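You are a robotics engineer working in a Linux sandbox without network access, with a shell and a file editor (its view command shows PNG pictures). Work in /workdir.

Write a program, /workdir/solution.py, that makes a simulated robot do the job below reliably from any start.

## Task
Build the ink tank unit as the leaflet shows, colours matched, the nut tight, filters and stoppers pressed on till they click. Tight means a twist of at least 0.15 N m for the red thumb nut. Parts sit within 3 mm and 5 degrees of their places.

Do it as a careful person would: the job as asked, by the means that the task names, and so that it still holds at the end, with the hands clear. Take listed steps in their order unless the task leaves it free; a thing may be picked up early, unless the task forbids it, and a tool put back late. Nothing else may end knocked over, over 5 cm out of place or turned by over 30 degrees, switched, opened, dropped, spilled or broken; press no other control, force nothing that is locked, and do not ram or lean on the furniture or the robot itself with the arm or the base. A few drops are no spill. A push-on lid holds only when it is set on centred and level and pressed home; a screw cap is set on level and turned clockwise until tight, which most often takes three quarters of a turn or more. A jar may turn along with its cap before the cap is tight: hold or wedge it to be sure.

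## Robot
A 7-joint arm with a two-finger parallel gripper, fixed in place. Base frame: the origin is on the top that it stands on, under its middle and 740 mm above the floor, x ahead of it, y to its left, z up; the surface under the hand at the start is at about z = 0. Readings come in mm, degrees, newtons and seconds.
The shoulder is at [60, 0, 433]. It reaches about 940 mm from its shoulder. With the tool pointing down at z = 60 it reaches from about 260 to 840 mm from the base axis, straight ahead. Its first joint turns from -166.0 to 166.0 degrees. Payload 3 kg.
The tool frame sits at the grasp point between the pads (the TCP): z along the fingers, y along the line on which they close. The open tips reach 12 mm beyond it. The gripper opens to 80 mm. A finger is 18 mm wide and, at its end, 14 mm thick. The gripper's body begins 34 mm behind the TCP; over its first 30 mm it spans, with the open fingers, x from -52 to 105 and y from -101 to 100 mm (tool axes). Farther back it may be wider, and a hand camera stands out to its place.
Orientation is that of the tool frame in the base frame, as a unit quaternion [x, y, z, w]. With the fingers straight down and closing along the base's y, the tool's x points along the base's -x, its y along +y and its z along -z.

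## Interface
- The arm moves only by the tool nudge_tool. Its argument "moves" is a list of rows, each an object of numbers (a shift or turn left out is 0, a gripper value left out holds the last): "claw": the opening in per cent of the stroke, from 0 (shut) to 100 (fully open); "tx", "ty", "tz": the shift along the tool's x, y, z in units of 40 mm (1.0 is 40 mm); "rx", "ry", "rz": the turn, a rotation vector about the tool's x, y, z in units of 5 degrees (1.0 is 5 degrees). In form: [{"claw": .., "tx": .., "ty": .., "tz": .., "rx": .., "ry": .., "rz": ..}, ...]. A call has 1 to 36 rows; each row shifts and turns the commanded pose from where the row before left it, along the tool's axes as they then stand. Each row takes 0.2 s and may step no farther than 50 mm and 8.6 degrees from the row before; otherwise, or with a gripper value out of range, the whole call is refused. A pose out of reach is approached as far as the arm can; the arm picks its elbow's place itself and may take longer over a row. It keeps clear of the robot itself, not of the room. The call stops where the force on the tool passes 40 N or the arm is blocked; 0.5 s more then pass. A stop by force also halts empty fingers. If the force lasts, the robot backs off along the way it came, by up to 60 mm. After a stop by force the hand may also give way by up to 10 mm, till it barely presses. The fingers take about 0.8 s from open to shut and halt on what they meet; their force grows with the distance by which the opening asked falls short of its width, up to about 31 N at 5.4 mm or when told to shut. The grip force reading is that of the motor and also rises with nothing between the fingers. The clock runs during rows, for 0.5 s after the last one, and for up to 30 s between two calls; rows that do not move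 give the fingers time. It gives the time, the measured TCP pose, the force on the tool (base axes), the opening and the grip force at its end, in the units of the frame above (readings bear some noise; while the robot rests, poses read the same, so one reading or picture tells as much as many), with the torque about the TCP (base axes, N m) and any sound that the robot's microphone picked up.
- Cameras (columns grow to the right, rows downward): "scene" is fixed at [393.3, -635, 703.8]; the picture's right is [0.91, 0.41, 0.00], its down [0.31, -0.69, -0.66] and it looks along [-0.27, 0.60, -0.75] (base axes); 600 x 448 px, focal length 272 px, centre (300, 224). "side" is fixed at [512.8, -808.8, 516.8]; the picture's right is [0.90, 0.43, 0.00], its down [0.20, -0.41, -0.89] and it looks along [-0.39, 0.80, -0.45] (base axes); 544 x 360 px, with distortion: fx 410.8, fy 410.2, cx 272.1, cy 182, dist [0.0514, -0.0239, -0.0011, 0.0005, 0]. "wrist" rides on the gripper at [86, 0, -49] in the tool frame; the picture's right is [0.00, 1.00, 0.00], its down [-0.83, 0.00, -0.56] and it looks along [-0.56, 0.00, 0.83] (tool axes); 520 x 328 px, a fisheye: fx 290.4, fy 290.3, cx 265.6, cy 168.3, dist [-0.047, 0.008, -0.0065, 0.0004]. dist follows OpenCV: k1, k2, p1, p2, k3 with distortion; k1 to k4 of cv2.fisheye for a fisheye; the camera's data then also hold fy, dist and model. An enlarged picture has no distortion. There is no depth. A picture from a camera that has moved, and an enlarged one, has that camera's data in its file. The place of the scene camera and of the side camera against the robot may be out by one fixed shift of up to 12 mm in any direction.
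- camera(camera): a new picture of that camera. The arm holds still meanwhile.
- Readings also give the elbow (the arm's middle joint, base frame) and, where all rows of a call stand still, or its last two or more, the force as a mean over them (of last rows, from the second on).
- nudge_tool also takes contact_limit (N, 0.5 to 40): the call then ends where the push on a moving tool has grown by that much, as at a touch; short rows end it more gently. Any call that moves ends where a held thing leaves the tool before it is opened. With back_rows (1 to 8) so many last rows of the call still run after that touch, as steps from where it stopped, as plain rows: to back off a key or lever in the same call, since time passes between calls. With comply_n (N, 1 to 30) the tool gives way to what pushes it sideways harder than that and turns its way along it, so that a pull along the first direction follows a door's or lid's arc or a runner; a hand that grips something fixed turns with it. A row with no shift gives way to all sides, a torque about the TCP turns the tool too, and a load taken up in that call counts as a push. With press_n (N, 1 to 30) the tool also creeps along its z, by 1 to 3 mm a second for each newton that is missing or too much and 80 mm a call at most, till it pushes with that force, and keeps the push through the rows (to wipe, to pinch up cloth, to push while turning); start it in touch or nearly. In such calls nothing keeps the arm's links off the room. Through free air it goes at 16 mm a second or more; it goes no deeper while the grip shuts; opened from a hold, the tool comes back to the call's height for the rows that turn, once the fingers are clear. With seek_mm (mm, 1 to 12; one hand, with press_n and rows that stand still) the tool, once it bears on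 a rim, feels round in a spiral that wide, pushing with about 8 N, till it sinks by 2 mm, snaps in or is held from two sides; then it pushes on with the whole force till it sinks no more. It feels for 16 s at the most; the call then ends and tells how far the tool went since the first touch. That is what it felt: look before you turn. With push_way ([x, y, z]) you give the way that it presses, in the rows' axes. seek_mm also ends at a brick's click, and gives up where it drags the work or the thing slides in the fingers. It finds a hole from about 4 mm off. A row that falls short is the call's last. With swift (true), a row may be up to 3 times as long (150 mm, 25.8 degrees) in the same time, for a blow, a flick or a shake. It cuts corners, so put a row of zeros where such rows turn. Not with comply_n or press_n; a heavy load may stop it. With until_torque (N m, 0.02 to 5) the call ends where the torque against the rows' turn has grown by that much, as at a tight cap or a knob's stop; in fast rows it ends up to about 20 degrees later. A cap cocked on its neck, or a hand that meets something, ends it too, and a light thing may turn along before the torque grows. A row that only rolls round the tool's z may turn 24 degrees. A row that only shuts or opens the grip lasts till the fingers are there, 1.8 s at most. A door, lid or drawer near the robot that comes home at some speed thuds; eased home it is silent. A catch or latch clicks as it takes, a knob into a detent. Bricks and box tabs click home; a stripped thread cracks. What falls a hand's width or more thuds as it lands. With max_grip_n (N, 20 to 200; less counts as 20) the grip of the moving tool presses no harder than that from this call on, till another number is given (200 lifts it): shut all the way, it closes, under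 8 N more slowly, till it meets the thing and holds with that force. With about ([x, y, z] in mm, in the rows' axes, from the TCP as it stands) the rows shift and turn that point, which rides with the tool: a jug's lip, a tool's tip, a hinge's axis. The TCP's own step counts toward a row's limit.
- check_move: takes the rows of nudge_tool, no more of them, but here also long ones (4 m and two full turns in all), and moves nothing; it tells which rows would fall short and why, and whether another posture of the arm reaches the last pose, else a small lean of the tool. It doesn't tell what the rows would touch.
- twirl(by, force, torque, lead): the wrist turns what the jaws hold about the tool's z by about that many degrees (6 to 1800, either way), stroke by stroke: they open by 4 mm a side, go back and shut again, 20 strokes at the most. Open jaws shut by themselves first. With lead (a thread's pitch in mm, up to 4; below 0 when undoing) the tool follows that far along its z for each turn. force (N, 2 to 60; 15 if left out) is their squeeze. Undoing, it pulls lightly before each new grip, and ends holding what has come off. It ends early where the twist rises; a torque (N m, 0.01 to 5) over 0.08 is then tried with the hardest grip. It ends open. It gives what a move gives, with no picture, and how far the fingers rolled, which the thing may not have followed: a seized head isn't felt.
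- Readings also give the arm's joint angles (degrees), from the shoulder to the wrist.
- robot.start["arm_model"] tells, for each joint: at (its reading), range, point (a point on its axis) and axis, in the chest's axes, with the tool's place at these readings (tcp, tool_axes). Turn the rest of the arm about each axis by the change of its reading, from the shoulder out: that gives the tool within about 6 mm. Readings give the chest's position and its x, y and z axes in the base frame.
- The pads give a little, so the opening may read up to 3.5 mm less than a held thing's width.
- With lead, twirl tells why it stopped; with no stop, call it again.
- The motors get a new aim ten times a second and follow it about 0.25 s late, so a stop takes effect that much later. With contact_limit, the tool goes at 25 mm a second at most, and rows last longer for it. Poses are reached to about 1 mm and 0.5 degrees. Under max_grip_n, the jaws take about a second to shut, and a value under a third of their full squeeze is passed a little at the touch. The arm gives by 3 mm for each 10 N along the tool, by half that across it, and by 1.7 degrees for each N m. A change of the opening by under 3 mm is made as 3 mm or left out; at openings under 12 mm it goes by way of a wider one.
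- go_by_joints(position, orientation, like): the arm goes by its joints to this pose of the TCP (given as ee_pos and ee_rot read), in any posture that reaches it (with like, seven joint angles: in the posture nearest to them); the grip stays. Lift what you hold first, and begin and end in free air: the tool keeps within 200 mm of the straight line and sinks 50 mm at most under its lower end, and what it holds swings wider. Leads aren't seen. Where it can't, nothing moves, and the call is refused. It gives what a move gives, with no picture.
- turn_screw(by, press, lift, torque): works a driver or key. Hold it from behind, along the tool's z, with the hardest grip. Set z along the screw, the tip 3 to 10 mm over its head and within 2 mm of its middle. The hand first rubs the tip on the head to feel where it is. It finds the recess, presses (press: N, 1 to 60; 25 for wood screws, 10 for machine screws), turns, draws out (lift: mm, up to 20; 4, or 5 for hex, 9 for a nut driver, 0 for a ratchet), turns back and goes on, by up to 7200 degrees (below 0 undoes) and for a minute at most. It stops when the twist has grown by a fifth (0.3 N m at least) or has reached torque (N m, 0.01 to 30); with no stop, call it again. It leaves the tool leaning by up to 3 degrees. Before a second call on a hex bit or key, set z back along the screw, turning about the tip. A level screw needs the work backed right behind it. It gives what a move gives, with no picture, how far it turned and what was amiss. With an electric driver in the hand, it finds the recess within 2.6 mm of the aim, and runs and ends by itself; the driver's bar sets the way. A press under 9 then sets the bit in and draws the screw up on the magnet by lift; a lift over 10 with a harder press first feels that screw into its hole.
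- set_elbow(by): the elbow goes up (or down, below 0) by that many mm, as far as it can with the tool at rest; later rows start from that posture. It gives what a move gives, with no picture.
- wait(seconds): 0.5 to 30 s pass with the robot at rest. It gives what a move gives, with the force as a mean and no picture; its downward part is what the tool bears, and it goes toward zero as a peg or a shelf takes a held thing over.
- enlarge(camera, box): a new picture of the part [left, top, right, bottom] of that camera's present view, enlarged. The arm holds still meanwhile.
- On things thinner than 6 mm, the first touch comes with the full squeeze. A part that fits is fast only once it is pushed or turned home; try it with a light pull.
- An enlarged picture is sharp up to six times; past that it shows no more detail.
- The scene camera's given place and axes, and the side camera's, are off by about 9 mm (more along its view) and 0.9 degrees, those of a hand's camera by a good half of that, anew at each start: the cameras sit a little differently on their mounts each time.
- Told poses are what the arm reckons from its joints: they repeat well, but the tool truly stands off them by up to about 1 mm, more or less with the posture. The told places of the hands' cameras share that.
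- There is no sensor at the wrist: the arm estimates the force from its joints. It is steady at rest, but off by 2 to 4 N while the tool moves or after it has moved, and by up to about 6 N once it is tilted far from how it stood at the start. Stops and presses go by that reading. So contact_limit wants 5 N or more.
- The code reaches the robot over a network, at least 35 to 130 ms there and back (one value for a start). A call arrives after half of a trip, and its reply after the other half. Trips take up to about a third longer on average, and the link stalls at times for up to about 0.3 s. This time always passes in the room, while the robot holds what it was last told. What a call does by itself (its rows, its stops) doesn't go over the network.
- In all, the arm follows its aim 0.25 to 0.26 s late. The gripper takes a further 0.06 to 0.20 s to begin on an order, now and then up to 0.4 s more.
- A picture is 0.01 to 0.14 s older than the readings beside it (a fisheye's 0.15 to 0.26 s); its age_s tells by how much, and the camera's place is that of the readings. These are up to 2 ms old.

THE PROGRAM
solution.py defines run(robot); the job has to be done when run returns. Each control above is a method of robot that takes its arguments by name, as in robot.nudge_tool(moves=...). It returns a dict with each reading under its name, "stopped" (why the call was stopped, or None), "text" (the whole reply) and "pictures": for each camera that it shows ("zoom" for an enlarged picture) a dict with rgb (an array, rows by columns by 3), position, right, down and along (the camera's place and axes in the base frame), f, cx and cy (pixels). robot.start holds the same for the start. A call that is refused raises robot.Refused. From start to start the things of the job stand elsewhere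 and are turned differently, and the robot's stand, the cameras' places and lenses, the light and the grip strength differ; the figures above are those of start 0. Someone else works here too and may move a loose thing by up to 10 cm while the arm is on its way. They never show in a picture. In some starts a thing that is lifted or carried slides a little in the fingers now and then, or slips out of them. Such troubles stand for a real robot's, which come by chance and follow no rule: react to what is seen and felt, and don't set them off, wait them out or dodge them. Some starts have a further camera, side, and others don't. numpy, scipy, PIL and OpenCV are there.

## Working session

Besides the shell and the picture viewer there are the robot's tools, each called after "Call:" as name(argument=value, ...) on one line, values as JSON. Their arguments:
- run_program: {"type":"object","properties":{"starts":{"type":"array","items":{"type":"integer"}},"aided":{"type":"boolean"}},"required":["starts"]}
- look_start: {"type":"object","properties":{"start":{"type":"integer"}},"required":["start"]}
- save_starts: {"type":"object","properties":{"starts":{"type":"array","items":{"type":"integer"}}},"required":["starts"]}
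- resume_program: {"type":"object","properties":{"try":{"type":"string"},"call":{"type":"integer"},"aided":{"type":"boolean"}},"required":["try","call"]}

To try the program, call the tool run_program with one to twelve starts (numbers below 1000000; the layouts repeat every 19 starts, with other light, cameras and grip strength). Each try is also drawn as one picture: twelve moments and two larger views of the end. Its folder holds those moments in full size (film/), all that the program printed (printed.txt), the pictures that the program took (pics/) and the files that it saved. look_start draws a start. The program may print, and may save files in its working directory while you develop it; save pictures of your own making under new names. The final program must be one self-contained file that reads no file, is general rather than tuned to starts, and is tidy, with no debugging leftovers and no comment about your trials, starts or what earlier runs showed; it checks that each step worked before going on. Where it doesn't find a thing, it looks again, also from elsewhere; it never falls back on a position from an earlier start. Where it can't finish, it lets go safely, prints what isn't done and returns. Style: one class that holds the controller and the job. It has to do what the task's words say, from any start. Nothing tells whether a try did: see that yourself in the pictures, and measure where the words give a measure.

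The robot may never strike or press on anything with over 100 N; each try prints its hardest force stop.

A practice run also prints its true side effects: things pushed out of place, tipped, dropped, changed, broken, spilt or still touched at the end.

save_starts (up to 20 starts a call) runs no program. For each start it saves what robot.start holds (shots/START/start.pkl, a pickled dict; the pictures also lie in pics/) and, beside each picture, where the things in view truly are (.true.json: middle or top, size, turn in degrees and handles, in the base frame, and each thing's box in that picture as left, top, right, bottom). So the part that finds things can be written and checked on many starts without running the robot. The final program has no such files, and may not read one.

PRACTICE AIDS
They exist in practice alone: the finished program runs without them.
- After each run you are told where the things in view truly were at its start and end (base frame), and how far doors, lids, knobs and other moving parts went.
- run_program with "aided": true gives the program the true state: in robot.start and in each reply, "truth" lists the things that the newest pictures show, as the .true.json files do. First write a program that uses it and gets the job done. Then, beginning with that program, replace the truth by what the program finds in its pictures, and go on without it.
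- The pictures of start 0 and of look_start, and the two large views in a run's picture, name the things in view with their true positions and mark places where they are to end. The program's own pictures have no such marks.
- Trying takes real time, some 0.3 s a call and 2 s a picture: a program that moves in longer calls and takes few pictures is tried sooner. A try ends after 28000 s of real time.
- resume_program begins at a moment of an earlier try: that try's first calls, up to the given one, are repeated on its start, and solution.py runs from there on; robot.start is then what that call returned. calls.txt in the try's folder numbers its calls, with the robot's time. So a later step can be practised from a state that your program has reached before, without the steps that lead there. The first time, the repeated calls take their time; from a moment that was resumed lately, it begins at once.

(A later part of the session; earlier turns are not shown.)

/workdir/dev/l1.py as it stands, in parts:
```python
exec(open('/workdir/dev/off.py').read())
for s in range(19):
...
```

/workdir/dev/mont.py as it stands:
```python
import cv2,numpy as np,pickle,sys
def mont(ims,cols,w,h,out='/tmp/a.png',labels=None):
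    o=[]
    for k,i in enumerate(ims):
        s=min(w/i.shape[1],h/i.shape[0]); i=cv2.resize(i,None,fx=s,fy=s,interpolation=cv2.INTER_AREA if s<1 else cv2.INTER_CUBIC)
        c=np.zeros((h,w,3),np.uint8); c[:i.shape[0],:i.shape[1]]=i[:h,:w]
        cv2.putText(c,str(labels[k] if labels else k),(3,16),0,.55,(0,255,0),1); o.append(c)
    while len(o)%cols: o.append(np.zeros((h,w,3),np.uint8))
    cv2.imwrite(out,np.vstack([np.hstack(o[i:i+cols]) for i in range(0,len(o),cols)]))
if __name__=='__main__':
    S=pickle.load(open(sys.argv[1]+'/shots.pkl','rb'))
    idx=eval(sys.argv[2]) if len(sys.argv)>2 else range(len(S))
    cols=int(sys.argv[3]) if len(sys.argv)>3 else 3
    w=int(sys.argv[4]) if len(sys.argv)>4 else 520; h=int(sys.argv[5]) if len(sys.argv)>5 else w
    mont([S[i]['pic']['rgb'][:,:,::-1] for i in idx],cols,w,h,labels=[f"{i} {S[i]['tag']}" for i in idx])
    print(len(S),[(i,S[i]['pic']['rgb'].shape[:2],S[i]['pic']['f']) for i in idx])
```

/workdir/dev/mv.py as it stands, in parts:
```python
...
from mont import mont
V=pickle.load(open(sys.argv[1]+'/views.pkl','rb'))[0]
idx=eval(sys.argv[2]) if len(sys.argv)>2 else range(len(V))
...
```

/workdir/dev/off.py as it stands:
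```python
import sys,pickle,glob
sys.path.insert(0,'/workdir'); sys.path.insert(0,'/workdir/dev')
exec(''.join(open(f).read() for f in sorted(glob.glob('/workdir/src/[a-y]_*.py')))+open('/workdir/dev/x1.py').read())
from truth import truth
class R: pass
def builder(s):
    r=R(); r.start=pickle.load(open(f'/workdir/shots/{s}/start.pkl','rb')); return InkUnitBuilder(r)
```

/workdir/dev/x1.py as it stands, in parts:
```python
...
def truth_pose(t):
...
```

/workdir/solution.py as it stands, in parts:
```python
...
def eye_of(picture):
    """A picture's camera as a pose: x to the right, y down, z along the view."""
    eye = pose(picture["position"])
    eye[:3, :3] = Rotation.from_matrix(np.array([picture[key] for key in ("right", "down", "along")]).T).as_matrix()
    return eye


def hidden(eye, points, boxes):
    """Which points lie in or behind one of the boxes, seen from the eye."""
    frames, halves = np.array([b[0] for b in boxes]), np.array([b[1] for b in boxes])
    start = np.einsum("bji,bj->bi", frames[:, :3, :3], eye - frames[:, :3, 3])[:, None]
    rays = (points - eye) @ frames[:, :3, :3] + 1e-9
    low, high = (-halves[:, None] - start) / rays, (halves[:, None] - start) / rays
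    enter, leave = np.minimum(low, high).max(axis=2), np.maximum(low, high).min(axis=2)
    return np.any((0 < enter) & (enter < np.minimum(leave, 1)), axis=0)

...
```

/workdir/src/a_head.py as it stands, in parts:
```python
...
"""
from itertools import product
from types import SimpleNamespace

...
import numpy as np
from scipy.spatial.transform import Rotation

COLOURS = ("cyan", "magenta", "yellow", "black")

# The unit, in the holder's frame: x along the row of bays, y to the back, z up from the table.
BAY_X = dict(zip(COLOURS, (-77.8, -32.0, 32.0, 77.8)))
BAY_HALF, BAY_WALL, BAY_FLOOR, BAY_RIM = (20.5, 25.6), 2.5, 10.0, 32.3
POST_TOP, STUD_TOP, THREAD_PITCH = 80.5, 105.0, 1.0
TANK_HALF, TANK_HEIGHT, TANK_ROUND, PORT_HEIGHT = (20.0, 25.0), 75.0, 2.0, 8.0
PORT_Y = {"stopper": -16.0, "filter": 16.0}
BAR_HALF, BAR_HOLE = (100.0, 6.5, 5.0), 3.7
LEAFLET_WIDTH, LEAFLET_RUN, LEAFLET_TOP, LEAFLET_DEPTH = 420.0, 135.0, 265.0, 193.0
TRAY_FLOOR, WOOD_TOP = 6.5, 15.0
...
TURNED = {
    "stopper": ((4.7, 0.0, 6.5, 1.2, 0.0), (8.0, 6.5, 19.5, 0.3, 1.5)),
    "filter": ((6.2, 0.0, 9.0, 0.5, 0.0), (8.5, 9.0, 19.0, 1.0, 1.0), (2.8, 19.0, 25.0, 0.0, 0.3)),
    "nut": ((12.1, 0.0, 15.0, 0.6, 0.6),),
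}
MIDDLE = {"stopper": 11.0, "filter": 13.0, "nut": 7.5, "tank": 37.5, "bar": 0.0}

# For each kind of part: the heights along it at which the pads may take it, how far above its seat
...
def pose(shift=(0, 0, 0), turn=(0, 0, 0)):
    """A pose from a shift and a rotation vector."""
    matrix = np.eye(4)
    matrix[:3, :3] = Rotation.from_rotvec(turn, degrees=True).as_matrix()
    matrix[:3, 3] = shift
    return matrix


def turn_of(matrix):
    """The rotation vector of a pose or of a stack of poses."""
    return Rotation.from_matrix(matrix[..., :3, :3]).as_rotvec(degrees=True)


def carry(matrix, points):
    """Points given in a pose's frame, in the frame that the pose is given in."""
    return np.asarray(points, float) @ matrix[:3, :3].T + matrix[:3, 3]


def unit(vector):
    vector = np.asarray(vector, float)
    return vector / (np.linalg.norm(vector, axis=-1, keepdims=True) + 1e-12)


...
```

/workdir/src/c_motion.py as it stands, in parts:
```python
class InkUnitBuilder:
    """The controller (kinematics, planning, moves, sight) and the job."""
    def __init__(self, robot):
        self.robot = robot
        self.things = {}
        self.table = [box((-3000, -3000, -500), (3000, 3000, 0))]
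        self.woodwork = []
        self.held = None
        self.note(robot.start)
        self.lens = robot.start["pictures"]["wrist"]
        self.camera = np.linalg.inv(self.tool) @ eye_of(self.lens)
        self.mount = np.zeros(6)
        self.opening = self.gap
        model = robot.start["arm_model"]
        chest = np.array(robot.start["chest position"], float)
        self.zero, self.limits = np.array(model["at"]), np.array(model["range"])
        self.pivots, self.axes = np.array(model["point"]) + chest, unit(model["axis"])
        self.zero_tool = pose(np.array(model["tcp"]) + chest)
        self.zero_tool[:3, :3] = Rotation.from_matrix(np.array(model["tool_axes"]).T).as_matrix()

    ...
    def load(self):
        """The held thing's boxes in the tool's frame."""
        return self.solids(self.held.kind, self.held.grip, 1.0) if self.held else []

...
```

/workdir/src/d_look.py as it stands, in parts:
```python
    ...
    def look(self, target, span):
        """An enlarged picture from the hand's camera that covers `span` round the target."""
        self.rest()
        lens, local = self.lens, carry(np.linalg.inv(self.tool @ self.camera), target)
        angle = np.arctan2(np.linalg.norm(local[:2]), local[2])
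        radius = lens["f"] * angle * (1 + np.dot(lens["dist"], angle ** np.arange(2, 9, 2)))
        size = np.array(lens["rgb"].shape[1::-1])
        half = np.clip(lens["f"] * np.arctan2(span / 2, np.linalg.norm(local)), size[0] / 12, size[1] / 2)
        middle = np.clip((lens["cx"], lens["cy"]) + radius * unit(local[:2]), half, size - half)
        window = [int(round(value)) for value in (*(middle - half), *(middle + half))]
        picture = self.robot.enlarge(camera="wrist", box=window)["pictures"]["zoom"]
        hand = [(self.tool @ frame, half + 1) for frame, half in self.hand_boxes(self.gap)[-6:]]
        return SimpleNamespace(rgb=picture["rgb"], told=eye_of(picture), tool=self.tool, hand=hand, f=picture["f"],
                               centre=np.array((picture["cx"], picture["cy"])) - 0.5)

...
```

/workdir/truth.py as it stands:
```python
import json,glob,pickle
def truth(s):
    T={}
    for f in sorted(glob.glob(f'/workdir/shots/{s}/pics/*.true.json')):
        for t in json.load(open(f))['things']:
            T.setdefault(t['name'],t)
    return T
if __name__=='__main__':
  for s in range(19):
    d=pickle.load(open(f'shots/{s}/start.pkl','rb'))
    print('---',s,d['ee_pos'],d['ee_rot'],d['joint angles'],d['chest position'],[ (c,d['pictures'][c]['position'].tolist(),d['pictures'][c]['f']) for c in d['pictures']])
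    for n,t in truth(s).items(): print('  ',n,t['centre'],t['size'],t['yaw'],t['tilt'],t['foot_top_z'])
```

View /tmp/a.png

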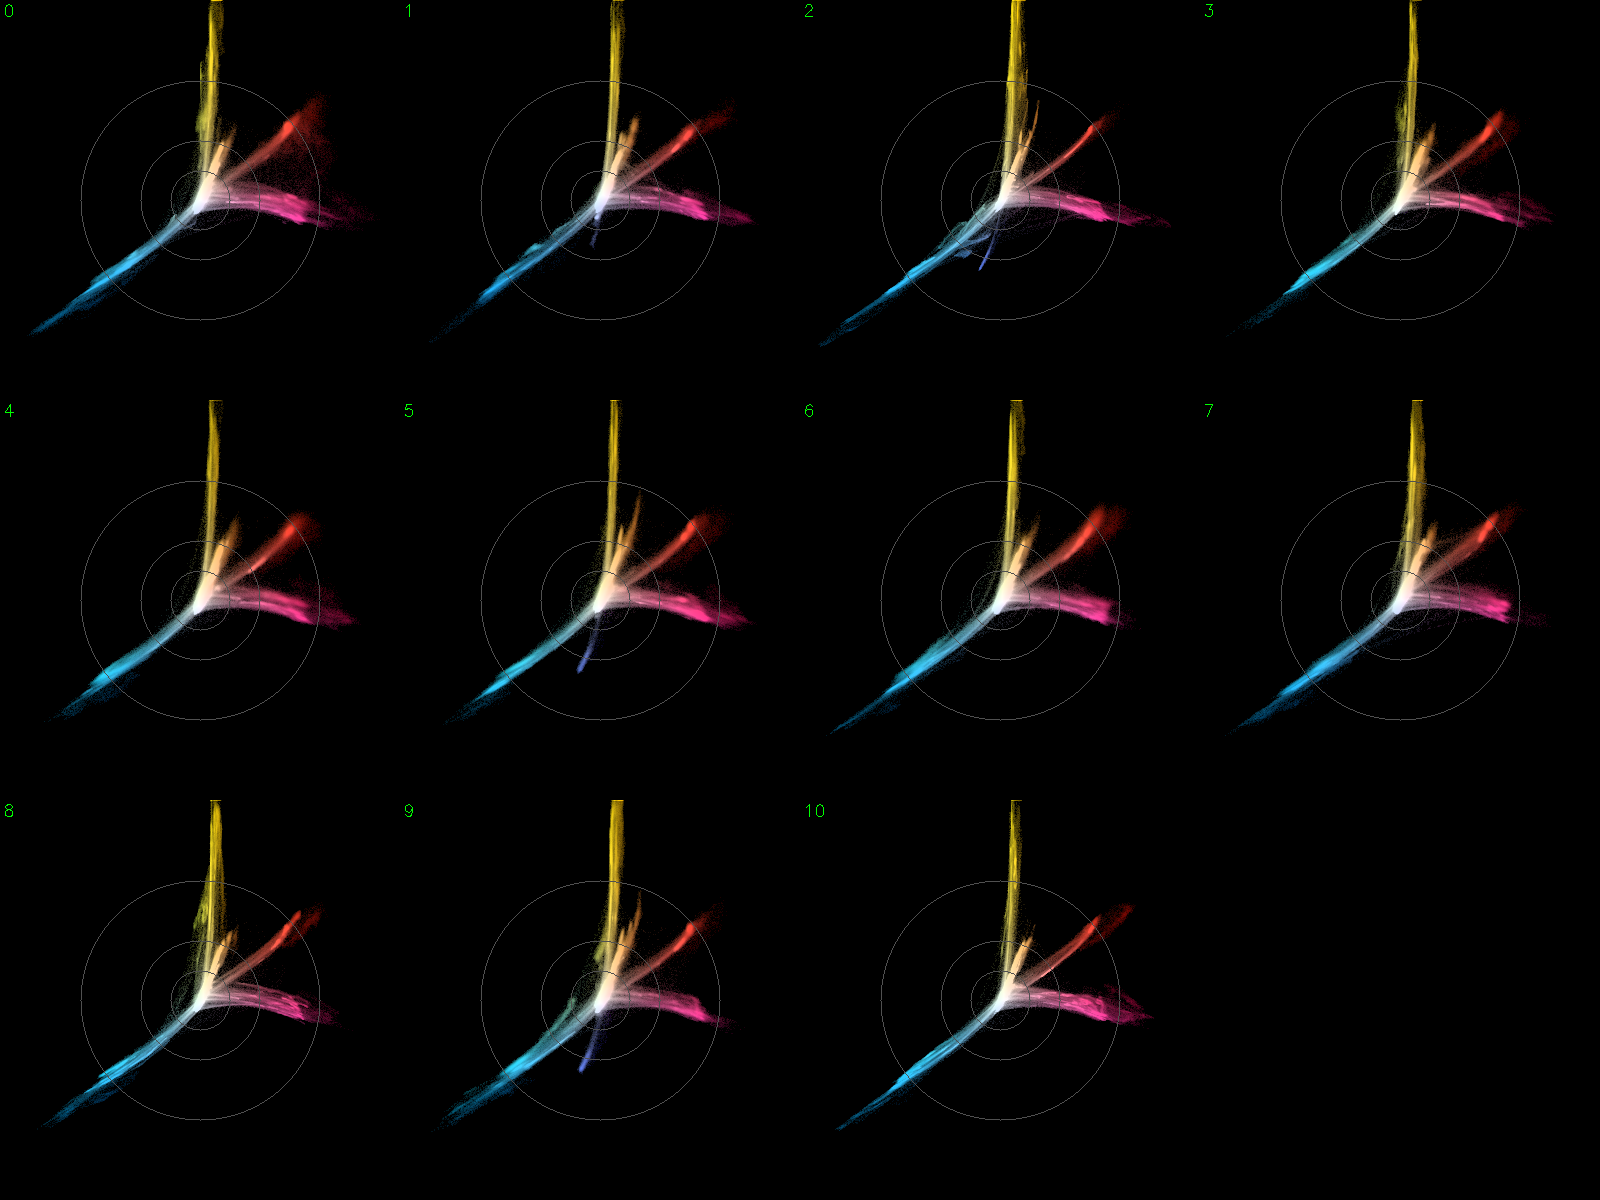

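```bash
cd /workdir; python3 - <<'E'
p='src/a_head.py'; s=open(p).read()
s=s.replace("from itertools import product\n","from functools import lru_cache\nfrom itertools import product\n").replace("from scipy.spatial.transform","from scipy.spatial import ConvexHull\nfrom scipy.spatial.transform")
s=s.replace('''COLOURS = ("cyan", "magenta", "yellow", "black")
''','''COLOURS = ("cyan", "magenta", "yellow", "black")
HUES = {"magenta": -4.0, "red": 38.0, "wood": 66.0, "yellow": 85.0, "cyan": 217.0}
''')
open(p,'w').write(s)
E
cat > src/b_shapes.py <<'E'


def hidden(eye, points, boxes):
    """Which points lie in or behind one of the boxes, seen from the eye."""
    frames, halves = np.array([b[0] for b in boxes]), np.array([b[1] for b in boxes])
    start = np.einsum("bji,bj->bi", frames[:, :3, :3], eye - frames[:, :3, 3])[:, None]
    rays = (points - eye) @ frames[:, :3, :3] + 1e-9
    low, high = (-halves[:, None] - start) / rays, (halves[:, None] - start) / rays
    enter, leave = np.minimum(low, high).max(axis=2), np.maximum(low, high).min(axis=2)
    return np.any((0 < enter) & (enter < np.minimum(leave, 1)), axis=0)


def pierced(eye, points, planes, depth):
    """Which rays from the eye through the points enter a convex solid before `depth` times their length."""
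    rates = (points - eye) @ planes[:, :3].T + 1e-9
    cuts = -(planes[:, :3] @ eye + planes[:, 3] + 0.1) / rates
    return np.where(rates < 0, cuts, 0).max(axis=1) < np.where(rates > 0, cuts, depth).min(axis=1).clip(max=depth)


def ring(radius, height, y=0.0):
    angles = np.radians(np.arange(0, 360, 15))
    return np.column_stack([radius * np.cos(angles), y + radius * np.sin(angles), np.full(24, height)])


def solid(tone, points):
    """A convex piece of a thing that shows in a tone."""
    points = np.array(list(points), float)
    return SimpleNamespace(tone=tone, points=points, planes=np.unique(ConvexHull(points).equations.round(5), axis=0))


def patch(tone, points, facing):
    """A flat piece that shows from one side."""
    return SimpleNamespace(tone=tone, points=np.array(list(points), float), planes=None, facing=unit(facing))


def lathed(tone, radius, foot, top, lower=0.0, upper=0.0, y=0.0):
    return solid(tone, np.vstack([ring(radius - lower, foot, y), ring(radius, foot + lower, y),
                                  ring(radius, top - upper, y), ring(radius - upper, top, y)]))


@lru_cache(maxsize=None)
def pieces(kind, colour):
    """What a thing looks like."""
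    up, front = (0, 0, 1), (0, -1, 0)
    if kind == "nut":
        return [lathed(colour, *TURNED[kind][0]), patch("dark", ring(3, 15), up), patch("dark", ring(3, 0), (0, 0, -1))]
    if kind in TURNED:
        tones = ("white", colour, "white") if kind == "filter" else (colour, colour)
        return [lathed(tone, *part) for tone, part in zip(tones, TURNED[kind])]
    if kind == "bar":
        x, y, z = BAR_HALF
        return [patch("white", product((-x, x), (-y, y), [z]), up), patch("dark", ring(BAR_HOLE, z), up)]
    if kind == "leaflet":
        edges = ((0, 2), (LEAFLET_RUN, LEAFLET_TOP))
        return [patch("white", [(side * LEAFLET_WIDTH / 2, *edge) for side in (-1, 1) for edge in edges],
                      (0, -LEAFLET_TOP, LEAFLET_RUN))]
    if kind == "tank":
        (x, y), top, signs = TANK_HALF, TANK_HEIGHT + PORT_HEIGHT, np.array(list(product((-1, 1), repeat=3)))
        core = signs * (np.array((x, y, TANK_HEIGHT / 2)) - TANK_ROUND) + (0, 0, TANK_HEIGHT / 2)
        bulge = TANK_ROUND * unit(list(product((0, 1), repeat=3))[1:])
        return [solid(colour, (core[:, None] + signs[:, None] * bulge).reshape(-1, 3)),
                lathed(colour, 7.5, TANK_HEIGHT, top, 0, 0.5, PORT_Y["stopper"]),
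                lathed(colour, 3.0, TANK_HEIGHT, top, 0, 0.7, PORT_Y["filter"]),
                patch("dark", ring(4.9, top, PORT_Y["stopper"]), up),
                patch("white", product((-13, 13), [-y - 0.1], (33, 68)), front)]
    x, y = np.add(BAY_HALF, BAY_WALL)
    found = [solid("black", product((-115, 115), (-45, 45), (0.5, 8))),
             lathed("dark", 5, 8, POST_TOP), lathed("dark", 3, POST_TOP, STUD_TOP, 0, 1)]
    for side in (-1, 1):
        ends = side * (BAY_X["yellow"] - x), side * (BAY_X["black"] + x)
        found += [solid(None, product(ends, (-y, y), (8, BAY_RIM))), patch("white", product(ends, (-y, y), [BAY_RIM]), up)]
    for tone, middle in BAY_X.items():
        found.append(patch("dark", product(middle + BAY_HALF[0] * np.array((-1, 1)), (-BAY_HALF[1], BAY_HALF[1]), [BAY_RIM]), up))
        found.append(patch(tone, product((middle - 17, middle + 17), [-y - 0.2], (14, 27)), front))
        if tone in HUES:
            found.append(patch(tone, product((middle - 17, middle + 17), (-41, -30.7), [8.3]), up))
    return found


def chroma(logs):
    """The colour of pixels, given by the logarithms of red, green and blue, as complex numbers."""
    return logs @ np.array([0.707 + 0.408j, -0.707 + 0.408j, -0.816j], np.complex64)


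def toned(logs, tone):
    """How strongly pixels show a tone."""
    if tone in HUES:
        along = chroma(logs) * np.exp(-1j * np.radians(HUES[tone])).astype(np.complex64)
        return 0.5 * np.maximum(along.real - 2 * np.abs(along.imag), 0)
    return logs @ np.full(3, 1 / 3 if tone == "white" else -1 / 3, np.float32)


def eye_of(picture):
    """A picture's camera as a pose: x to the right, y down, z along the view."""
    eye = pose(picture["position"])
    eye[:3, :3] = Rotation.from_matrix(np.array([picture[key] for key in ("right", "down", "along")]).T).as_matrix()
    return eye


def project(view, points):
    """Pixels and depths of points."""
    local = (points - view.eye[:3, 3]) @ view.eye[:3, :3]
    return view.centre + view.f * local[..., :2] / np.maximum(local[..., 2:], 1), local[..., 2]


def on_plane(view, pixels, height):
    """The points at a height that pixels show."""
    rays = (pixels - view.centre) @ view.eye[:3, :2].T + view.f * view.eye[:3, 2]
    return view.eye[:3, 3] + rays * (height - view.eye[2, 3]) / np.minimum(rays[..., 2:], -1)


def in_picture(view, pixels, margin=4):
    return np.all((pixels >= margin) & (pixels < np.array(view.logs.shape[1::-1]) - margin), axis=-1)


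def outline(view, thing, frame, spacing):
    """Points on the contours that a thing shows at a pose: places, pixels, outward normals and tones."""
    eye, parts = carry(np.linalg.inv(frame), view.eye[:3, 3]), pieces(thing.kind, thing.colour)
    places, normals, tones = [np.zeros((0, 3))], [np.zeros((0, 2))], []
    for part in parts:
        if part.tone is None or part.planes is None and unit(eye - part.points.mean(axis=0)) @ part.facing < 0.25:
            continue
        pixels, depths = project(view, carry(frame, part.points))
        if depths.min() < 2:
            continue
        loop = cv2.convexHull(pixels.astype(np.float32), returnPoints=False)[:, 0]
        sides = part.points[np.roll(loop, -1)] - part.points[loop]
        lengths = np.linalg.norm(sides, axis=1) + 1e-9
        count = int(np.clip(lengths.sum() / spacing, 10, 150))
        along = (np.arange(count) + 0.5) / count * lengths.sum()
        side = np.searchsorted(np.cumsum(lengths), along)
        points = part.points[loop[side]] + sides[side] * (1 - (np.cumsum(lengths)[side] - along) / lengths[side])[:, None]
        keep = np.ones(count, bool)
        for other in parts:
            if other is not part and other.planes is not None:
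                keep &= ~pierced(eye, points, other.planes, 9.0 if other.tone == part.tone != "dark" else 1.0)
        places.append(carry(frame, points[keep]))
        normals.append(unit(pixels[np.roll(loop, -1)] - pixels[loop])[side[keep], ::-1] * (1, -1))
        tones += [part.tone] * keep.sum()
    places = np.vstack(places)
    return SimpleNamespace(places=places, pixels=project(view, places)[0], normals=np.vstack(normals), tones=np.array(tones, str))


def contrasts(view, contour, shifts, width):
    """How well the tones inside and outside a contour agree with the picture, for each shift of it (-1 to 1)."""
    total, border = np.zeros(len(shifts), np.float32), 600
    for tone in set(contour.tones):
        key = tone, int(round(2 * np.log2(width)))
        if key not in view.blurred:
            image = toned(view.logs, tone)
            if tone in ("black", "white"):
                image = image - 1.5 * np.maximum(np.abs(chroma(view.logs)) - 0.2, 0)
            image = cv2.GaussianBlur(image, (0, 0), width / 2.5)
            view.blurred[key] = np.pad(image, 1, constant_values=np.nan)
        image, some = view.blurred[key], contour.tones == tone
        sides = []
        for way in (-width, width):
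            grid = (shifts[:, None] + contour.pixels[some] + way * contour.normals[some] + 1.5).astype(np.int32)
            sides.append(image[grid[..., 1].clip(0, image.shape[0] - 1), grid[..., 0].clip(0, image.shape[1] - 1)])
        step = np.nan_to_num(sides[0] - sides[1])
        total += np.sum(step / (np.abs(step) + 0.1), axis=1)
    return total / max(len(contour.tones), 1)


def edges(view, contour, reach):
    """For each contour point, how far out along its normal the best edge of its tone lies, and its strength (0 to 1)."""
    steps = np.arange(-np.ceil(reach) - 2.5, np.ceil(reach) + 2.6, 0.5)
    grid = contour.pixels[:, None] + steps[:, None] * contour.normals[:, None]
    sideways = contour.normals[:, None, ::-1] * (1.5, -1.5)
    logs = sum(cv2.remap(view.logs, (grid + way * sideways).astype(np.float32), None, cv2.INTER_LINEAR,
                         borderMode=cv2.BORDER_REPLICATE) for way in (-1, 0, 1)) / 3
    slopes = np.zeros((len(grid), len(steps) - 4))
    for tone in set(contour.tones):
        some = contour.tones == tone
        profile = toned(logs[some], tone)
        slope = profile[:, :-4] - profile[:, 4:]
        slopes[some] = slope if tone in HUES else np.maximum(slope, -0.4 * slope)
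    before, middle, after, steps = slopes[:, :-2], slopes[:, 1:-1], slopes[:, 2:], steps[3:-3]
    peaks = np.where((middle >= before) & (middle > after) & (middle > 0.02), middle, 0)
    neutral = np.isin(contour.tones, ("black", "white"))
    peaks[neutral] *= np.abs(chroma(logs[neutral, :-6])) < 0.45
    best = np.arange(len(grid)), np.argmax(np.sqrt(peaks) * np.exp(-0.5 * (steps / reach) ** 2), axis=1)
    between = (after - before)[best] / np.maximum(2 * middle - before - after, 1e-6)[best] / 4
    return steps[best[1]] + between.clip(-0.25, 0.25), np.minimum(peaks[best] / 0.06, 1)
E
cat > src/e_sight.py <<'E'

    # ------------------------------------------------------------------ sight

    def settle_eye(self, view):
        """Places a view's camera by what is known of its mount."""
        origin = view.tool @ pose(self.camera[:3, 3])
        view.eye = origin @ pose(self.mount[:3], self.mount[3:]) @ np.linalg.inv(origin) @ view.told
        return view

    @staticmethod
    def middle(thing, frame=None):
        return carry(thing.pose if frame is None else frame, (0, 0, MIDDLE[thing.kind]))

    @staticmethod
    def seen_outline(view, thing, frame, spacing, screens, shift=(0, 0)):
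        """The part of a thing's outline that lies in the picture and behind nothing."""
        contour = outline(view, thing, frame, spacing)
        contour.pixels = contour.pixels + shift
        seen = in_picture(view, contour.pixels) & ~hidden(view.eye[:3, 3], contour.places, screens + view.hand)
        return SimpleNamespace(**{key: value[seen] for key, value in vars(contour).items()})

    def fit(self, thing, guess, views, search, spread=None, axes=None, slop=0.5, calibrate=False):
        """Fits a thing's outline to the edges in the views, starting up to `search` off.

        `spread` tells how far it may shift and turn from the guess along `axes`, and `slop` how far each
        picture may be off. Gives the pose, the share of the outline that was found and the evidence for it.
        """
        middle, screens = self.middle(thing, guess), self.screens(thing)
        axes = pose(middle) if axes is None else axes
        tilt = 20 if thing.kind in TURNED else 0.1 if thing.kind in ("holder", "leaflet") else 3
        spread = (20, 20, 4, tilt, tilt, 20) if spread is None else spread
        width, shown, scales, shifts = GRAIN[thing.kind] / 2, [], [], []
        for view in views:
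            scale = view.f / np.linalg.norm(middle - view.eye[:3, 3])
            contour = self.seen_outline(view, thing, guess, 8 / scale, screens)
            if len(contour.tones) >= 12:
                steps = np.arange(-(search // width), search // width + 1) * width * scale
                grid = np.array(list(product(steps, steps)))
                agreement = contrasts(view, contour, grid, max(1.2, width * scale))
                shown.append(view)
                scales.append(scale)
                shifts.append(grid[np.argmax(agreement - 0.03 * np.linalg.norm(grid, axis=1) / (scale * max(search, 1)))] / scale)
        state = np.concatenate([np.zeros(6), self.mount, np.ravel(shifts)])
        loose = np.concatenate([spread, np.repeat((5, 0.6), 3), np.full(2 * len(shown), slop)])
        free = np.flatnonzero(np.repeat((True, calibrate, True), (6, 6, 2 * len(shown))))
        frame, hits = guess, np.zeros(0)
        for reach in GRAIN[thing.kind] * np.array((1.2, 1.0, 0.8, 0.6, 0.45, 0.3, 0.2, 0.2)):
            normal, pull, hits = np.diag(loose ** -2.0), -state / loose ** 2, np.zeros(0)
            for index, (view, scale) in enumerate(zip(shown, scales)):
                own = slice(12 + 2 * index, 14 + 2 * index)
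                contour = self.seen_outline(view, thing, frame, 6 / scale, screens, state[own] * scale)
                if not len(contour.tones):
                    continue
                misses, strengths = edges(view, contour, max(2.0, reach * scale))
                rays = contour.places - view.eye[:3, 3]
                depths = (rays @ view.eye[:3, 2])[:, None]
                sideways = contour.normals @ view.eye[:3, :2].T
                slopes = view.f / depths * (sideways - np.sum(sideways * rays, 1, keepdims=True) / depths * view.eye[:3, 2])
                rows = np.zeros((len(rays), len(state)))
                rows[:, 0:3] = slopes @ axes[:3, :3]
                rows[:, 3:6] = np.radians(np.cross(contour.places - carry(axes, state[:3]), slopes) @ axes[:3, :3])
                rows[:, 6:9] = -slopes @ view.tool[:3, :3]
                rows[:, 9:12] = -np.radians(np.cross(rays, slopes) @ view.tool[:3, :3])
                rows[:, own] = contour.normals * scale
                weights = strengths / (1 + (misses / max(0.6, reach * scale / 3)) ** 2) / (1 + (0.3 * scale) ** 2)
                normal += rows.T @ (rows * weights[:, None])
                pull += rows.T @ (misses * weights)
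                hits = np.append(hits, strengths * np.exp(-0.5 * (misses / max(0.8, 0.12 * GRAIN[thing.kind] * scale)) ** 2))
            state[free] += np.linalg.solve(normal[np.ix_(free, free)], pull[free])
            frame = axes @ pose(state[:3], state[3:6]) @ np.linalg.inv(axes) @ guess
            if calibrate:
                self.mount = state[6:12].copy()
                shown = [self.settle_eye(view) for view in shown]
        strain = np.mean((state[12:] / slop) ** 2) if shown else 0.0
        share = hits.sum() / (len(hits) + 4) - 0.02 * strain
        return SimpleNamespace(pose=frame, share=share, evidence=(share - 0.45) * np.sqrt(len(hits)), views=len(shown), strain=strain)

    @staticmethod
    def attitudes(kind, fallen):
        """The poses in which a thing may rest on the table, with its middle over the origin."""
        lying, step = (0, 90, 0), {"bar": 3, "leaflet": 3, "holder": 4, "tank": 15}.get(kind, 20)
        if kind == "nut":
            rests = [((0, 0, 0), 7.5, 1)] + [(lying, 12, 180)] * fallen
        elif kind in TURNED:
            rests = [(lying, 8, 360), ((0, 0, 0), MIDDLE[kind], 1), ((0, 180, 0), TURNED[kind][-1][2] - MIDDLE[kind], 1)]
        elif kind == "tank":
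            sides = [((0, way, 0), TANK_HALF[0], 360) for way in (90, -90)] + [((way, 0, 0), TANK_HALF[1], 360) for way in (90, -90)]
            rests = [((0, 0, 0), MIDDLE[kind], 360)] + sides * fallen
        elif kind == "bar":
            rests = [((0, 0, 0), WOOD_TOP - 3, 180)]
        else:
            rests = [((0, 0, 0), MIDDLE[kind] - TRAY_FLOOR / 2, 360)]
        return [pose((0, 0, height + TRAY_FLOOR / 2), (0, 0, yaw)) @ pose(turn=turn) @ pose((0, 0, -MIDDLE[kind]))
                for turn, height, span in rests for yaw in range(0, span, step)]

    def guesses(self, thing, view, near, radius, fallen):
        """Poses within a radius of a place at which the thing's outline agrees with the view, each with how well."""
        grain, screens, found = GRAIN[thing.kind], self.screens(thing) + view.hand, []
        eye, size = view.eye[:3, 3], np.array(view.logs.shape[1::-1])
        attitudes = self.attitudes(thing.kind, fallen)
        anchor = np.array(ANCHOR.get(thing.kind, (0, 0, MIDDLE[thing.kind])), float)
        height = carry(attitudes[0], anchor)[2]
        scale = view.f / np.linalg.norm(on_plane(view, view.centre, height) - eye)
        pixels = np.array(list(product(*(np.arange(2, end - 2, max(1.5, grain * scale)) for end in size))))
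        logs = view.logs[pixels[:, 1].astype(int), pixels[:, 0].astype(int)]
        likely = toned(logs, thing.colour) > 0.15 if thing.colour in HUES else np.abs(chroma(logs)) < 0.3
        if thing.kind == "tank" and radius < 50:
            likely[:] = True
        if thing.colour not in HUES and thing.kind != "leaflet":
            window = np.ones((int(scale * {"tank": 60}.get(thing.kind, 22)) | 1,) * 2, np.uint8)
            relief = cv2.morphologyEx(toned(view.logs, "white"), cv2.MORPH_GRADIENT, window)
            likely &= relief[pixels[:, 1].astype(int), pixels[:, 0].astype(int)] > 0.25
        spots = on_plane(view, pixels, height)
        likely &= np.linalg.norm(spots[:, :2] - near[:2], axis=1) < radius
        likely[likely] = ~hidden(eye, spots[likely], screens)
        pixels, spots = pixels[likely], spots[likely]
        cells = np.round((spots[:, :2] - near[:2]) / (60 * grain ** 0.3)) @ (1, 1000)
        for cell in set(cells):
            some, best = cells == cell, []
            for attitude in attitudes:
                placed = carry(attitude, anchor)
                frame = pose(on_plane(view, pixels[some].mean(axis=0), placed[2]) - placed) @ attitude
                contour = outline(view, thing, frame, 2.5 * grain)
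                agreement = contrasts(view, contour, pixels[some] - pixels[some].mean(axis=0), max(1.2, 0.8 * grain * scale))
                top = np.argmax(agreement)
                best.append((agreement[top], pose(on_plane(view, pixels[some][top], placed[2]) - placed) @ attitude))
            found += sorted(best, key=lambda guess: -guess[0])[:8]
        return found

    def sightings(self, thing, views, near, radius, fallen=False, tries=8, slop=1.0):
        """Fits of a thing that is sought in the views within a radius of a place, the best first."""
        guesses = [guess for view in views for guess in self.guesses(thing, view, near, radius, fallen)]
        tried, size = [], 8 * GRAIN[thing.kind]
        for _, guess in sorted(guesses, key=lambda guess: -guess[0]):
            beside = [other for other in tried if np.linalg.norm(self.middle(thing, guess) - self.middle(thing, other)) < size]
            alike = [np.linalg.norm(turn_of(np.linalg.inv(guess) @ other)) < 35 for other in beside]
            if len(tried) < tries and not any(alike) and (len(beside) < 2 or radius < 50):
                tried.append(guess)
        fits = [self.fit(thing, guess, views, 4 + 3 * slop, slop=slop) for guess in tried]
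        return sorted(fits, key=lambda fit: -fit.evidence)
E
python3 - <<'E'
p='/workdir/src/a_head.py'; s=open(p).read()
s=s.replace('''"tank": 37.5, "bar": 0.0}
''','''"tank": 37.5, "bar": 0.0, "holder": 15.0, "leaflet": 0.0}

# For the search in pictures: its step for each kind of thing, and the points that it goes by if not the middle.
GRAIN = {"stopper": 2.0, "filter": 2.0, "nut": 2.5, "bar": 3.0, "holder": 3.0, "tank": 4.0, "leaflet": 10.0}
ANCHOR = {"holder": (BAY_X["magenta"], -36.0, 8.0), "leaflet": (0.0, 0.0, 0.0)}
''')
open(p,'w').write(s)
p='/workdir/src/d_look.py'; s=open(p).read()
s=s.replace('''        return SimpleNamespace(rgb=picture["rgb"], told=eye_of(picture), tool=self.tool, hand=hand, f=picture["f"],
                               centre=np.array((picture["cx"], picture["cy"])) - 0.5)''','''        logs = np.log(cv2.GaussianBlur(picture["rgb"].astype(np.float32), (0, 0), 0.8) + 12)
        return self.settle_eye(SimpleNamespace(logs=logs, blurred={}, told=eye_of(picture), tool=self.tool, hand=hand,
                                               f=picture["f"], centre=np.array((picture["cx"], picture["cy"])) - 0.5))''')
open(p,'w').write(s)
E
cat > dev/v0.py <<'E'
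exec(open('/workdir/dev/off.py').read())
from mont import mont
def loadv(run):
    V,TR,st=pickle.load(open(run+'/views.pkl','rb')); r=R(); r.start=st; b=InkUnitBuilder(r)
    for v in V:
        v.logs=np.log(cv2.GaussianBlur(v.rgb.astype(np.float32),(0,0),.8)+12); v.blurred={}; b.settle_eye(v)
    T={}
    for t in TR.values():
        x=truth_pose(t)
        if x: T[x[0]]=x[3]
    return b,V,T
def new(b,name):
    kind=name.split()[-1]; col=name.split()[0]; col={'holder':'magenta','thumb':'red'}.get(col,col if col in COLOURS else None)
    t=b.things[name]=SimpleNamespace(name=name,kind=kind,colour=col,pose=None,doubt=.5,grip=None,done=False); return t
def err(b,t,P,T):
    if t.name not in T: return 'no truth'
    Q=T[t.name]; d=b.middle(t,P)-b.middle(t,Q)
    a=np.degrees(np.arccos(np.clip(P[:3,2]@Q[:3,2],-1,1))) if t.kind in TURNED else turn_of(np.linalg.inv(Q)@P)
    return '%s %s'%(d.round(1),np.round(a,1))
def draw(b,v,t,P,zoom=1):
    im=np.clip(np.exp(v.logs)-12,0,255).astype(np.uint8)[:,:,::-1].copy()
    sc=v.f/np.linalg.norm(b.middle(t,P)-v.eye[:3,3]); c=b.seen_outline(v,t,P,6/sc,b.screens(t))
    if len(c.tones):
        m,s=edges(v,c,max(2,.6*sc))
        for u,mm,ss in zip(c.pixels,m,s): cv2.circle(im,tuple(int(a) for a in np.round(u*8)),9,(0,255,0) if ss>.5 and abs(mm)<max(1,.4*sc) else (0,0,255),-1,cv2.LINE_AA,3)
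    return im
RUNS=sorted(glob.glob('/workdir/runs/01[45]*'))
E
cat > dev/v1.py <<'E'
exec(open('/workdir/dev/v0.py').read())
ims=[];CAL={}
for run in RUNS:
    b,V,T=loadv(run); h=b.holder=new(b,'holder'); t0=time.time(); print(run[-7:])
    for v in [v for v in V if v.tag=='ring']:
        F=b.sightings(h,[v],np.zeros(3),900,tries=4,slop=.5)
        print('  ',[(round(f.share,2),round(f.evidence,1)) for f in F[:3]],err(b,h,F[0].pose,T) if F else '')
        if F and F[0].share>.55 and h.pose is None: h.pose=F[0].pose
    t1=time.time()
    if h.pose is None: h.pose=T['holder']
    C=[v for v in V if v.tag=='cal']
    f=b.fit(h,h.pose,C,15,slop=1,calibrate=True); print('  cal',round(f.share,2),round(f.strain,2),b.mount,err(b,h,f.pose,T))
    f=b.fit(h,f.pose,C,2,slop=.3,calibrate=True); print('  cal',round(f.share,2),round(f.strain,2),b.mount,err(b,h,f.pose,T),'%.1f %.1f'%(t1-t0,time.time()-t1)); h.pose=f.pose
    CAL[run]=(b.mount,f.pose)
    if run in RUNS[1:3]: ims+=[draw(b,v,h,f.pose) for v in C[:4]]
pickle.dump(CAL,open('/workdir/dev/cal.pkl','wb')); mont(ims,4,520,520)
E
python3 dev/v1.py
```

```text
_start0
   [(np.float64(0.8), np.float64(5.8)), (np.float64(0.27), np.float64(-1.8)), (np.float64(0.29), np.float64(-2.4))] [-2.5 -2.1  6.2] [ 0.  -0.   0.6]
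   [(np.float64(0.78), np.float64(5.6)), (np.float64(0.22), np.float64(-2.2)), (np.float64(0.28), np.float64(-2.5))] [-2.7 -2.7  6.2] [ 0.  -0.   0.5]
   [(np.float64(0.73), np.float64(4.6)), (np.float64(0.19), np.float64(-4.3)), (np.float64(0.16), np.float64(-4.7))] [ 1.3 -2.6  7.4] [-0.  -0.   0.6]
   [(np.float64(0.44), np.float64(-0.1)), (np.float64(0.23), np.float64(-2.3)), (np.float64(0.18), np.float64(-3.9))] [ -5.  -13.8   3. ] [-0.   0.   0.5]
  cal 0.7 0.16 [-3.32 -1.41  2.77 -0.71 -0.01  0.56] [ 0.2 -0.1  1.9] [ 0.  -0.  -0.2]
  cal 0.7 0.19 [-3.25 -1.9   2.8  -0.67 -0.05  0.42] [0.2 0.1 1.9] [-0. -0.  0.] 9.0 0.5
_start5
   [(np.float64(0.73), np.float64(4.5)), (np.float64(0.28), np.float64(-0.9)), (np.float64(0.24), np.float64(-1.3))] [2.7 3.1 0. ] [ 0.   0.  -0.1]
   [(np.float64(0.74), np.float64(4.6)), (np.float64(0.33), np.float64(-0.9)), (np.float64(0.25), np.float64(-1.8))] [2.6 3.4 0. ] [ 0.   0.  -0.1]
   [] 
   [(np.float64(0.72), np.float64(4.1)), (np.float64(0.17), np.float64(-1.9)), (np.float64(0.28), np.float64(-2.4))] [3.8 1.7 1.2] [-0.  0.  0.]
  cal 0.67 0.11 [ 0.52  2.4  -3.06  0.33  0.55  0.3 ] [ 0.1 -0.2  2.5] [ 0.1  0.  -0.1]
  cal 0.67 0.23 [ 0.69  2.38 -2.85  0.31  0.46  0.26] [ 0.5 -0.2  2.5] [ 0.1  0.1 -0.1] 6.4 0.5
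start20
   [(np.float64(0.59), np.float64(2.3)), (np.float64(0.12), np.float64(-5.5)), (np.float64(0.11), np.float64(-5.8))] [-3.6  1.2 -5.5] [0.  0.  0.1]
   [(np.float64(0.62), np.float64(2.7)), (np.float64(0.21), np.float64(-3.0)), (np.float64(0.2), np.float64(-4.3))] [-4.4  1.2 -4.5] [0.  0.  0.1]
   [(np.float64(0.63), np.float64(3.0)), (np.float64(0.13), np.float64(-4.2)), (np.float64(0.12), np.float64(-4.2))] [-3.3  2.7 -4.7] [0.  0.  0.3]
   [] 
  cal 0.58 0.28 [ 0.42 -0.18 -8.06  0.29  0.17  0.27] [-0.5  0.6  0.7] [-0.1  0.   0.1]
  cal 0.58 0.82 [  0.44  -0.43 -10.32   0.3    0.18   0.2 ] [-0.3  0.2  2.9] [-0.1  0.1  0.2] 8.2 0.5
start21
   [(np.float64(0.21), np.float64(-2.6)), (np.float64(0.22), np.float64(-3.2)), (np.float64(0.12), np.float64(-5.7))] [ 239.7 -100.2    2.4] [   0.    0. -177.]
   [(np.float64(0.24), np.float64(-2.9)), (np.float64(0.17), np.float64(-3.5)), (np.float64(0.11), np.float64(-5.8))] [ 273.5 -168.1   -0.4] [  0.   -0.  -82.6]
   [(np.float64(0.77), np.float64(5.5)), (np.float64(0.25), np.float64(-1.9)), (np.float64(0.2), np.float64(-4.1))] [ 1.  -5.4  4.5] [ 0.  -0.   0.5]
   [(np.float64(0.78), np.float64(5.2)), (np.float64(0.21), np.float64(-3.7)), (np.float64(0.17), np.float64(-4.4))] [ 5.5 -2.1  4.8] [-0.  -0.   0.5]
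  cal 0.71 0.2 [ 0.19  2.46  2.72 -0.51  0.15  0.57] [-0.1 -0.5  0.7] [-0.  -0.1 -0.2]
  cal 0.71 0.23 [ 0.19  1.99  2.18 -0.47  0.12  0.39] [-0.3 -0.3  1.3] [-0. -0.  0.] 5.8 0.5
start22
   [(np.float64(0.47), np.float64(0.2)), (np.float64(0.32), np.float64(-1.9)), (np.float64(0.26), np.float64(-2.8))] [ -0.5 -18.7   0.5] [-0.  -0.  -0.3]
   [(np.float64(0.81), np.float64(5.9)), (np.float64(0.24), np.float64(-3.2)), (np.float64(0.2), np.float64(-4.1))] [-2.   2.2  0.5] [ 0.  -0.   0.1]
   [(np.float64(0.11), np.float64(-5.1)), (np.float64(0.16), np.float64(-5.2)), (np.float64(0.15), np.float64(-5.3))] [ 102.1 -200.6   -2.2] [ -0.    0.  164.9]
   [(np.float64(0.8), np.float64(6.1)), (np.float64(0.21), np.float64(-3.8)), (np.float64(0.21), np.float64(-3.9))] [-3.4  1.2 -1.2] [-0.   0.   0.1]
  cal 0.7 0.27 [-2.5  -2.95 -4.96  0.05  0.22 -0.06] [ 1.2 -0.1  1.4] [0.1 0.  0.2]
  cal 0.69 0.41 [-2.17 -3.82 -5.99  0.03  0.2  -0.36] [ 0.8 -0.2  2.7] [0.  0.  0.5] 7.8 0.5
start23
   [(np.float64(0.72), np.float64(4.6)), (np.float64(0.21), np.float64(-3.6)), (np.float64(0.22), np.float64(-3.7))] [ 0.8 -1.2 -4.3] [0.  0.  0.6]
   [(np.float64(0.75), np.float64(5.0)), (np.float64(0.21), np.float64(-3.8)), (np.float64(0.21), np.float64(-3.8))] [ 1.6 -0.4 -2.1] [-0.   0.   0.5]
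   [(np.float64(0.75), np.float64(5.1)), (np.float64(0.29), np.float64(-1.9)), (np.float64(0.22), np.float64(-3.1))] [-2.3 -1.5 -5.9] [-0.  -0.   0.4]
   [] 
  cal 0.69 0.12 [ 3.2  -1.28 -2.26 -0.51 -0.1  -0.03] [ 0.1 -0.1 -0.9] [-0.   0.   0.5]
  cal 0.68 0.47 [ 3.2  -1.32 -4.18 -0.52 -0.09 -0.03] [ 0.1 -0.3  1.1] [-0.1  0.   0.5] 6.8 0.6
start25
   [(np.float64(0.24), np.float64(-2.6)), (np.float64(0.22), np.float64(-3.9)), (np.float64(0.18), np.float64(-4.1))] [ 256.  -116.1    1.2] [  0.  -0. 179.]
   [(np.float64(0.22), np.float64(-2.0)), (np.float64(0.18), np.float64(-3.3)), (np.float64(0.18), np.float64(-4.5))] [257.4 -90.4   1.5] [ -0.  -0. 179.]
   [(np.float64(0.67), np.float64(3.8)), (np.float64(0.2), np.float64(-3.9)), (np.float64(0.17), np.float64(-4.8))] [0.8 7.4 9.6] [0.  0.  0.6]
   [(np.float64(0.66), np.float64(3.2)), (np.float64(0.19), np.float64(-3.4)), (np.float64(0.2), np.float64(-3.6))] [-4.5  7.   5.3] [-0.   0.   0.4]
  cal 0.53 2.93 [-2.94 -2.71  4.64  0.48  0.55  0.76] [-0.3  0.4  2.6] [ 0.  -0.  -0.2]
  cal 0.61 0.64 [-4.27 -3.7   3.93  0.53  0.61  0.41] [-0.5 -0.4  2.4] [-0.  -0.1  0.2] 8.9 0.5
start26
   [(np.float64(0.75), np.float64(5.0)), (np.float64(0.27), np.float64(-2.4)), (np.float64(0.27), np.float64(-2.8))] [1.2 2.1 6.1] [-0.  -0.   0.1]
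   [(np.float64(0.74), np.float64(5.0)), (np.float64(0.25), np.float64(-3.1)), (np.float64(0.25), np.float64(-3.1))] [0.6 2.8 5.7] [-0.  -0.   0.1]
   [(np.float64(0.28), np.float64(-1.6)), (np.float64(0.13), np.float64(-5.4)), (np.float64(0.12), np.float64(-5.5))] [248.  -96.6   3.3] [ -0.   -0.  178.9]
   [(np.float64(0.74), np.float64(4.5)), (np.float64(0.24), np.float64(-3.6)), (np.float64(0.2), np.float64(-4.2))] [-2.2  2.5  4.5] [-0.  -0.   0.1]
  cal 0.68 0.25 [-0.28 -2.89  2.4  -0.05  0.09  0.26] [ 0.5 -0.4  1.2] [-0.  -0.1 -0.3]
  cal 0.68 0.41 [-0.32 -3.73  2.68 -0.    0.06 -0.04] [ 0.3 -0.2  0.9] [-0.  -0.   0.1] 10.1 0.5
start27
   [(np.float64(0.64), np.float64(3.1)), (np.float64(0.3), np.float64(-2.4)), (np.float64(0.21), np.float64(-4.1))] [ 6.9 -2.2 -1.8] [ 0.  -0.   0.6]
   [(np.float64(0.68), np.float64(3.9)), (np.float64(0.25), np.float64(-1.6)), (np.float64(0.16), np.float64(-4.4))] [ 8.3  1.8 -0.8] [-0.  -0.   0.5]
   [(np.float64(0.18), np.float64(-3.8)), (np.float64(0.15), np.float64(-4.7)), (np.float64(0.14), np.float64(-4.9))] [131.4 -77.7   0.4] [ -0.   0. -91.]
   [(np.float64(0.68), np.float64(3.6)), (np.float64(0.26), np.float64(-1.8)), (np.float64(0.15), np.float64(-4.1))] [ 4.4  8.5 -1.7] [-0.   0.   0.4]
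  cal 0.62 0.71 [ 2.89 -2.6  -0.95 -0.45  0.4   0.42] [ 0.2 -0.3 -1.1] [-0.  -0.1 -0.1]
  cal 0.53 4.84 [ 2.68 -2.81 -1.7  -0.42  0.42  0.45] [-0.1 -0.1 -0.6] [-0.1 -0.1 -0.1] 9.9 0.6
start28
   [] 
   [(np.float64(0.71), np.float64(4.4)), (np.float64(0.2), np.float64(-2.4)), (np.float64(0.17), np.float64(-2.4))] [-1.6 -5.5 -3.6] [-0.  -0.  -0.3]
   [] 
   [(np.float64(0.71), np.float64(4.3)), (np.float64(0.26), np.float64(-2.8)), (np.float64(0.26), np.float64(-2.8))] [ 1.9 -7.9 -2.8] [ 0.   0.  -0.3]
  cal 0.66 0.1 [-1.87  5.99 -2.32  0.2   0.04 -0.83] [-0.4  0.1 -1.7] [0.1 0.1 0.6]
  cal 0.66 0.22 [-2.03  6.44 -4.25  0.24  0.06 -0.7 ] [-0.5  0.2  0.1] [0.2 0.1 0.5] 4.6 0.5
start29
   [(np.float64(0.49), np.float64(0.5)), (np.float64(0.16), np.float64(-4.7)), (np.float64(0.15), np.float64(-4.9))] [-0.2  4.3 10.3] [-0.   0.  -0.9]
   [(np.float64(0.49), np.float64(0.5)), (np.float64(0.14), np.float64(-4.8)), (np.float64(0.14), np.float64(-4.9))] [-0.2  4.7  9.3] [-0.   0.  -1.1]
   [(np.float64(0.66), np.float64(3.6)), (np.float64(0.2), np.float64(-3.4)), (np.float64(0.19), np.float64(-4.3))] [-2.1  2.3 13.2] [0.  0.  0.4]
   [(np.float64(0.14), np.float64(-5.3)), (np.float64(0.07), np.float64(-5.6)), (np.float64(0.09), np.float64(-6.0))] [  29.7 -428.3   -2.1] [ -0.    0.  -90.6]
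  cal 0.59 0.23 [-5.45 -3.63  2.47 -0.06  0.55 -0.01] [ 0.4 -0.   9.2] [0.2 0.1 0.2]
  cal 0.59 0.42 [-5.33 -3.39  7.13 -0.06  0.49  0.01] [ 0.2 -0.1  4.9] [0.2 0.1 0.2] 9.1 0.5
```

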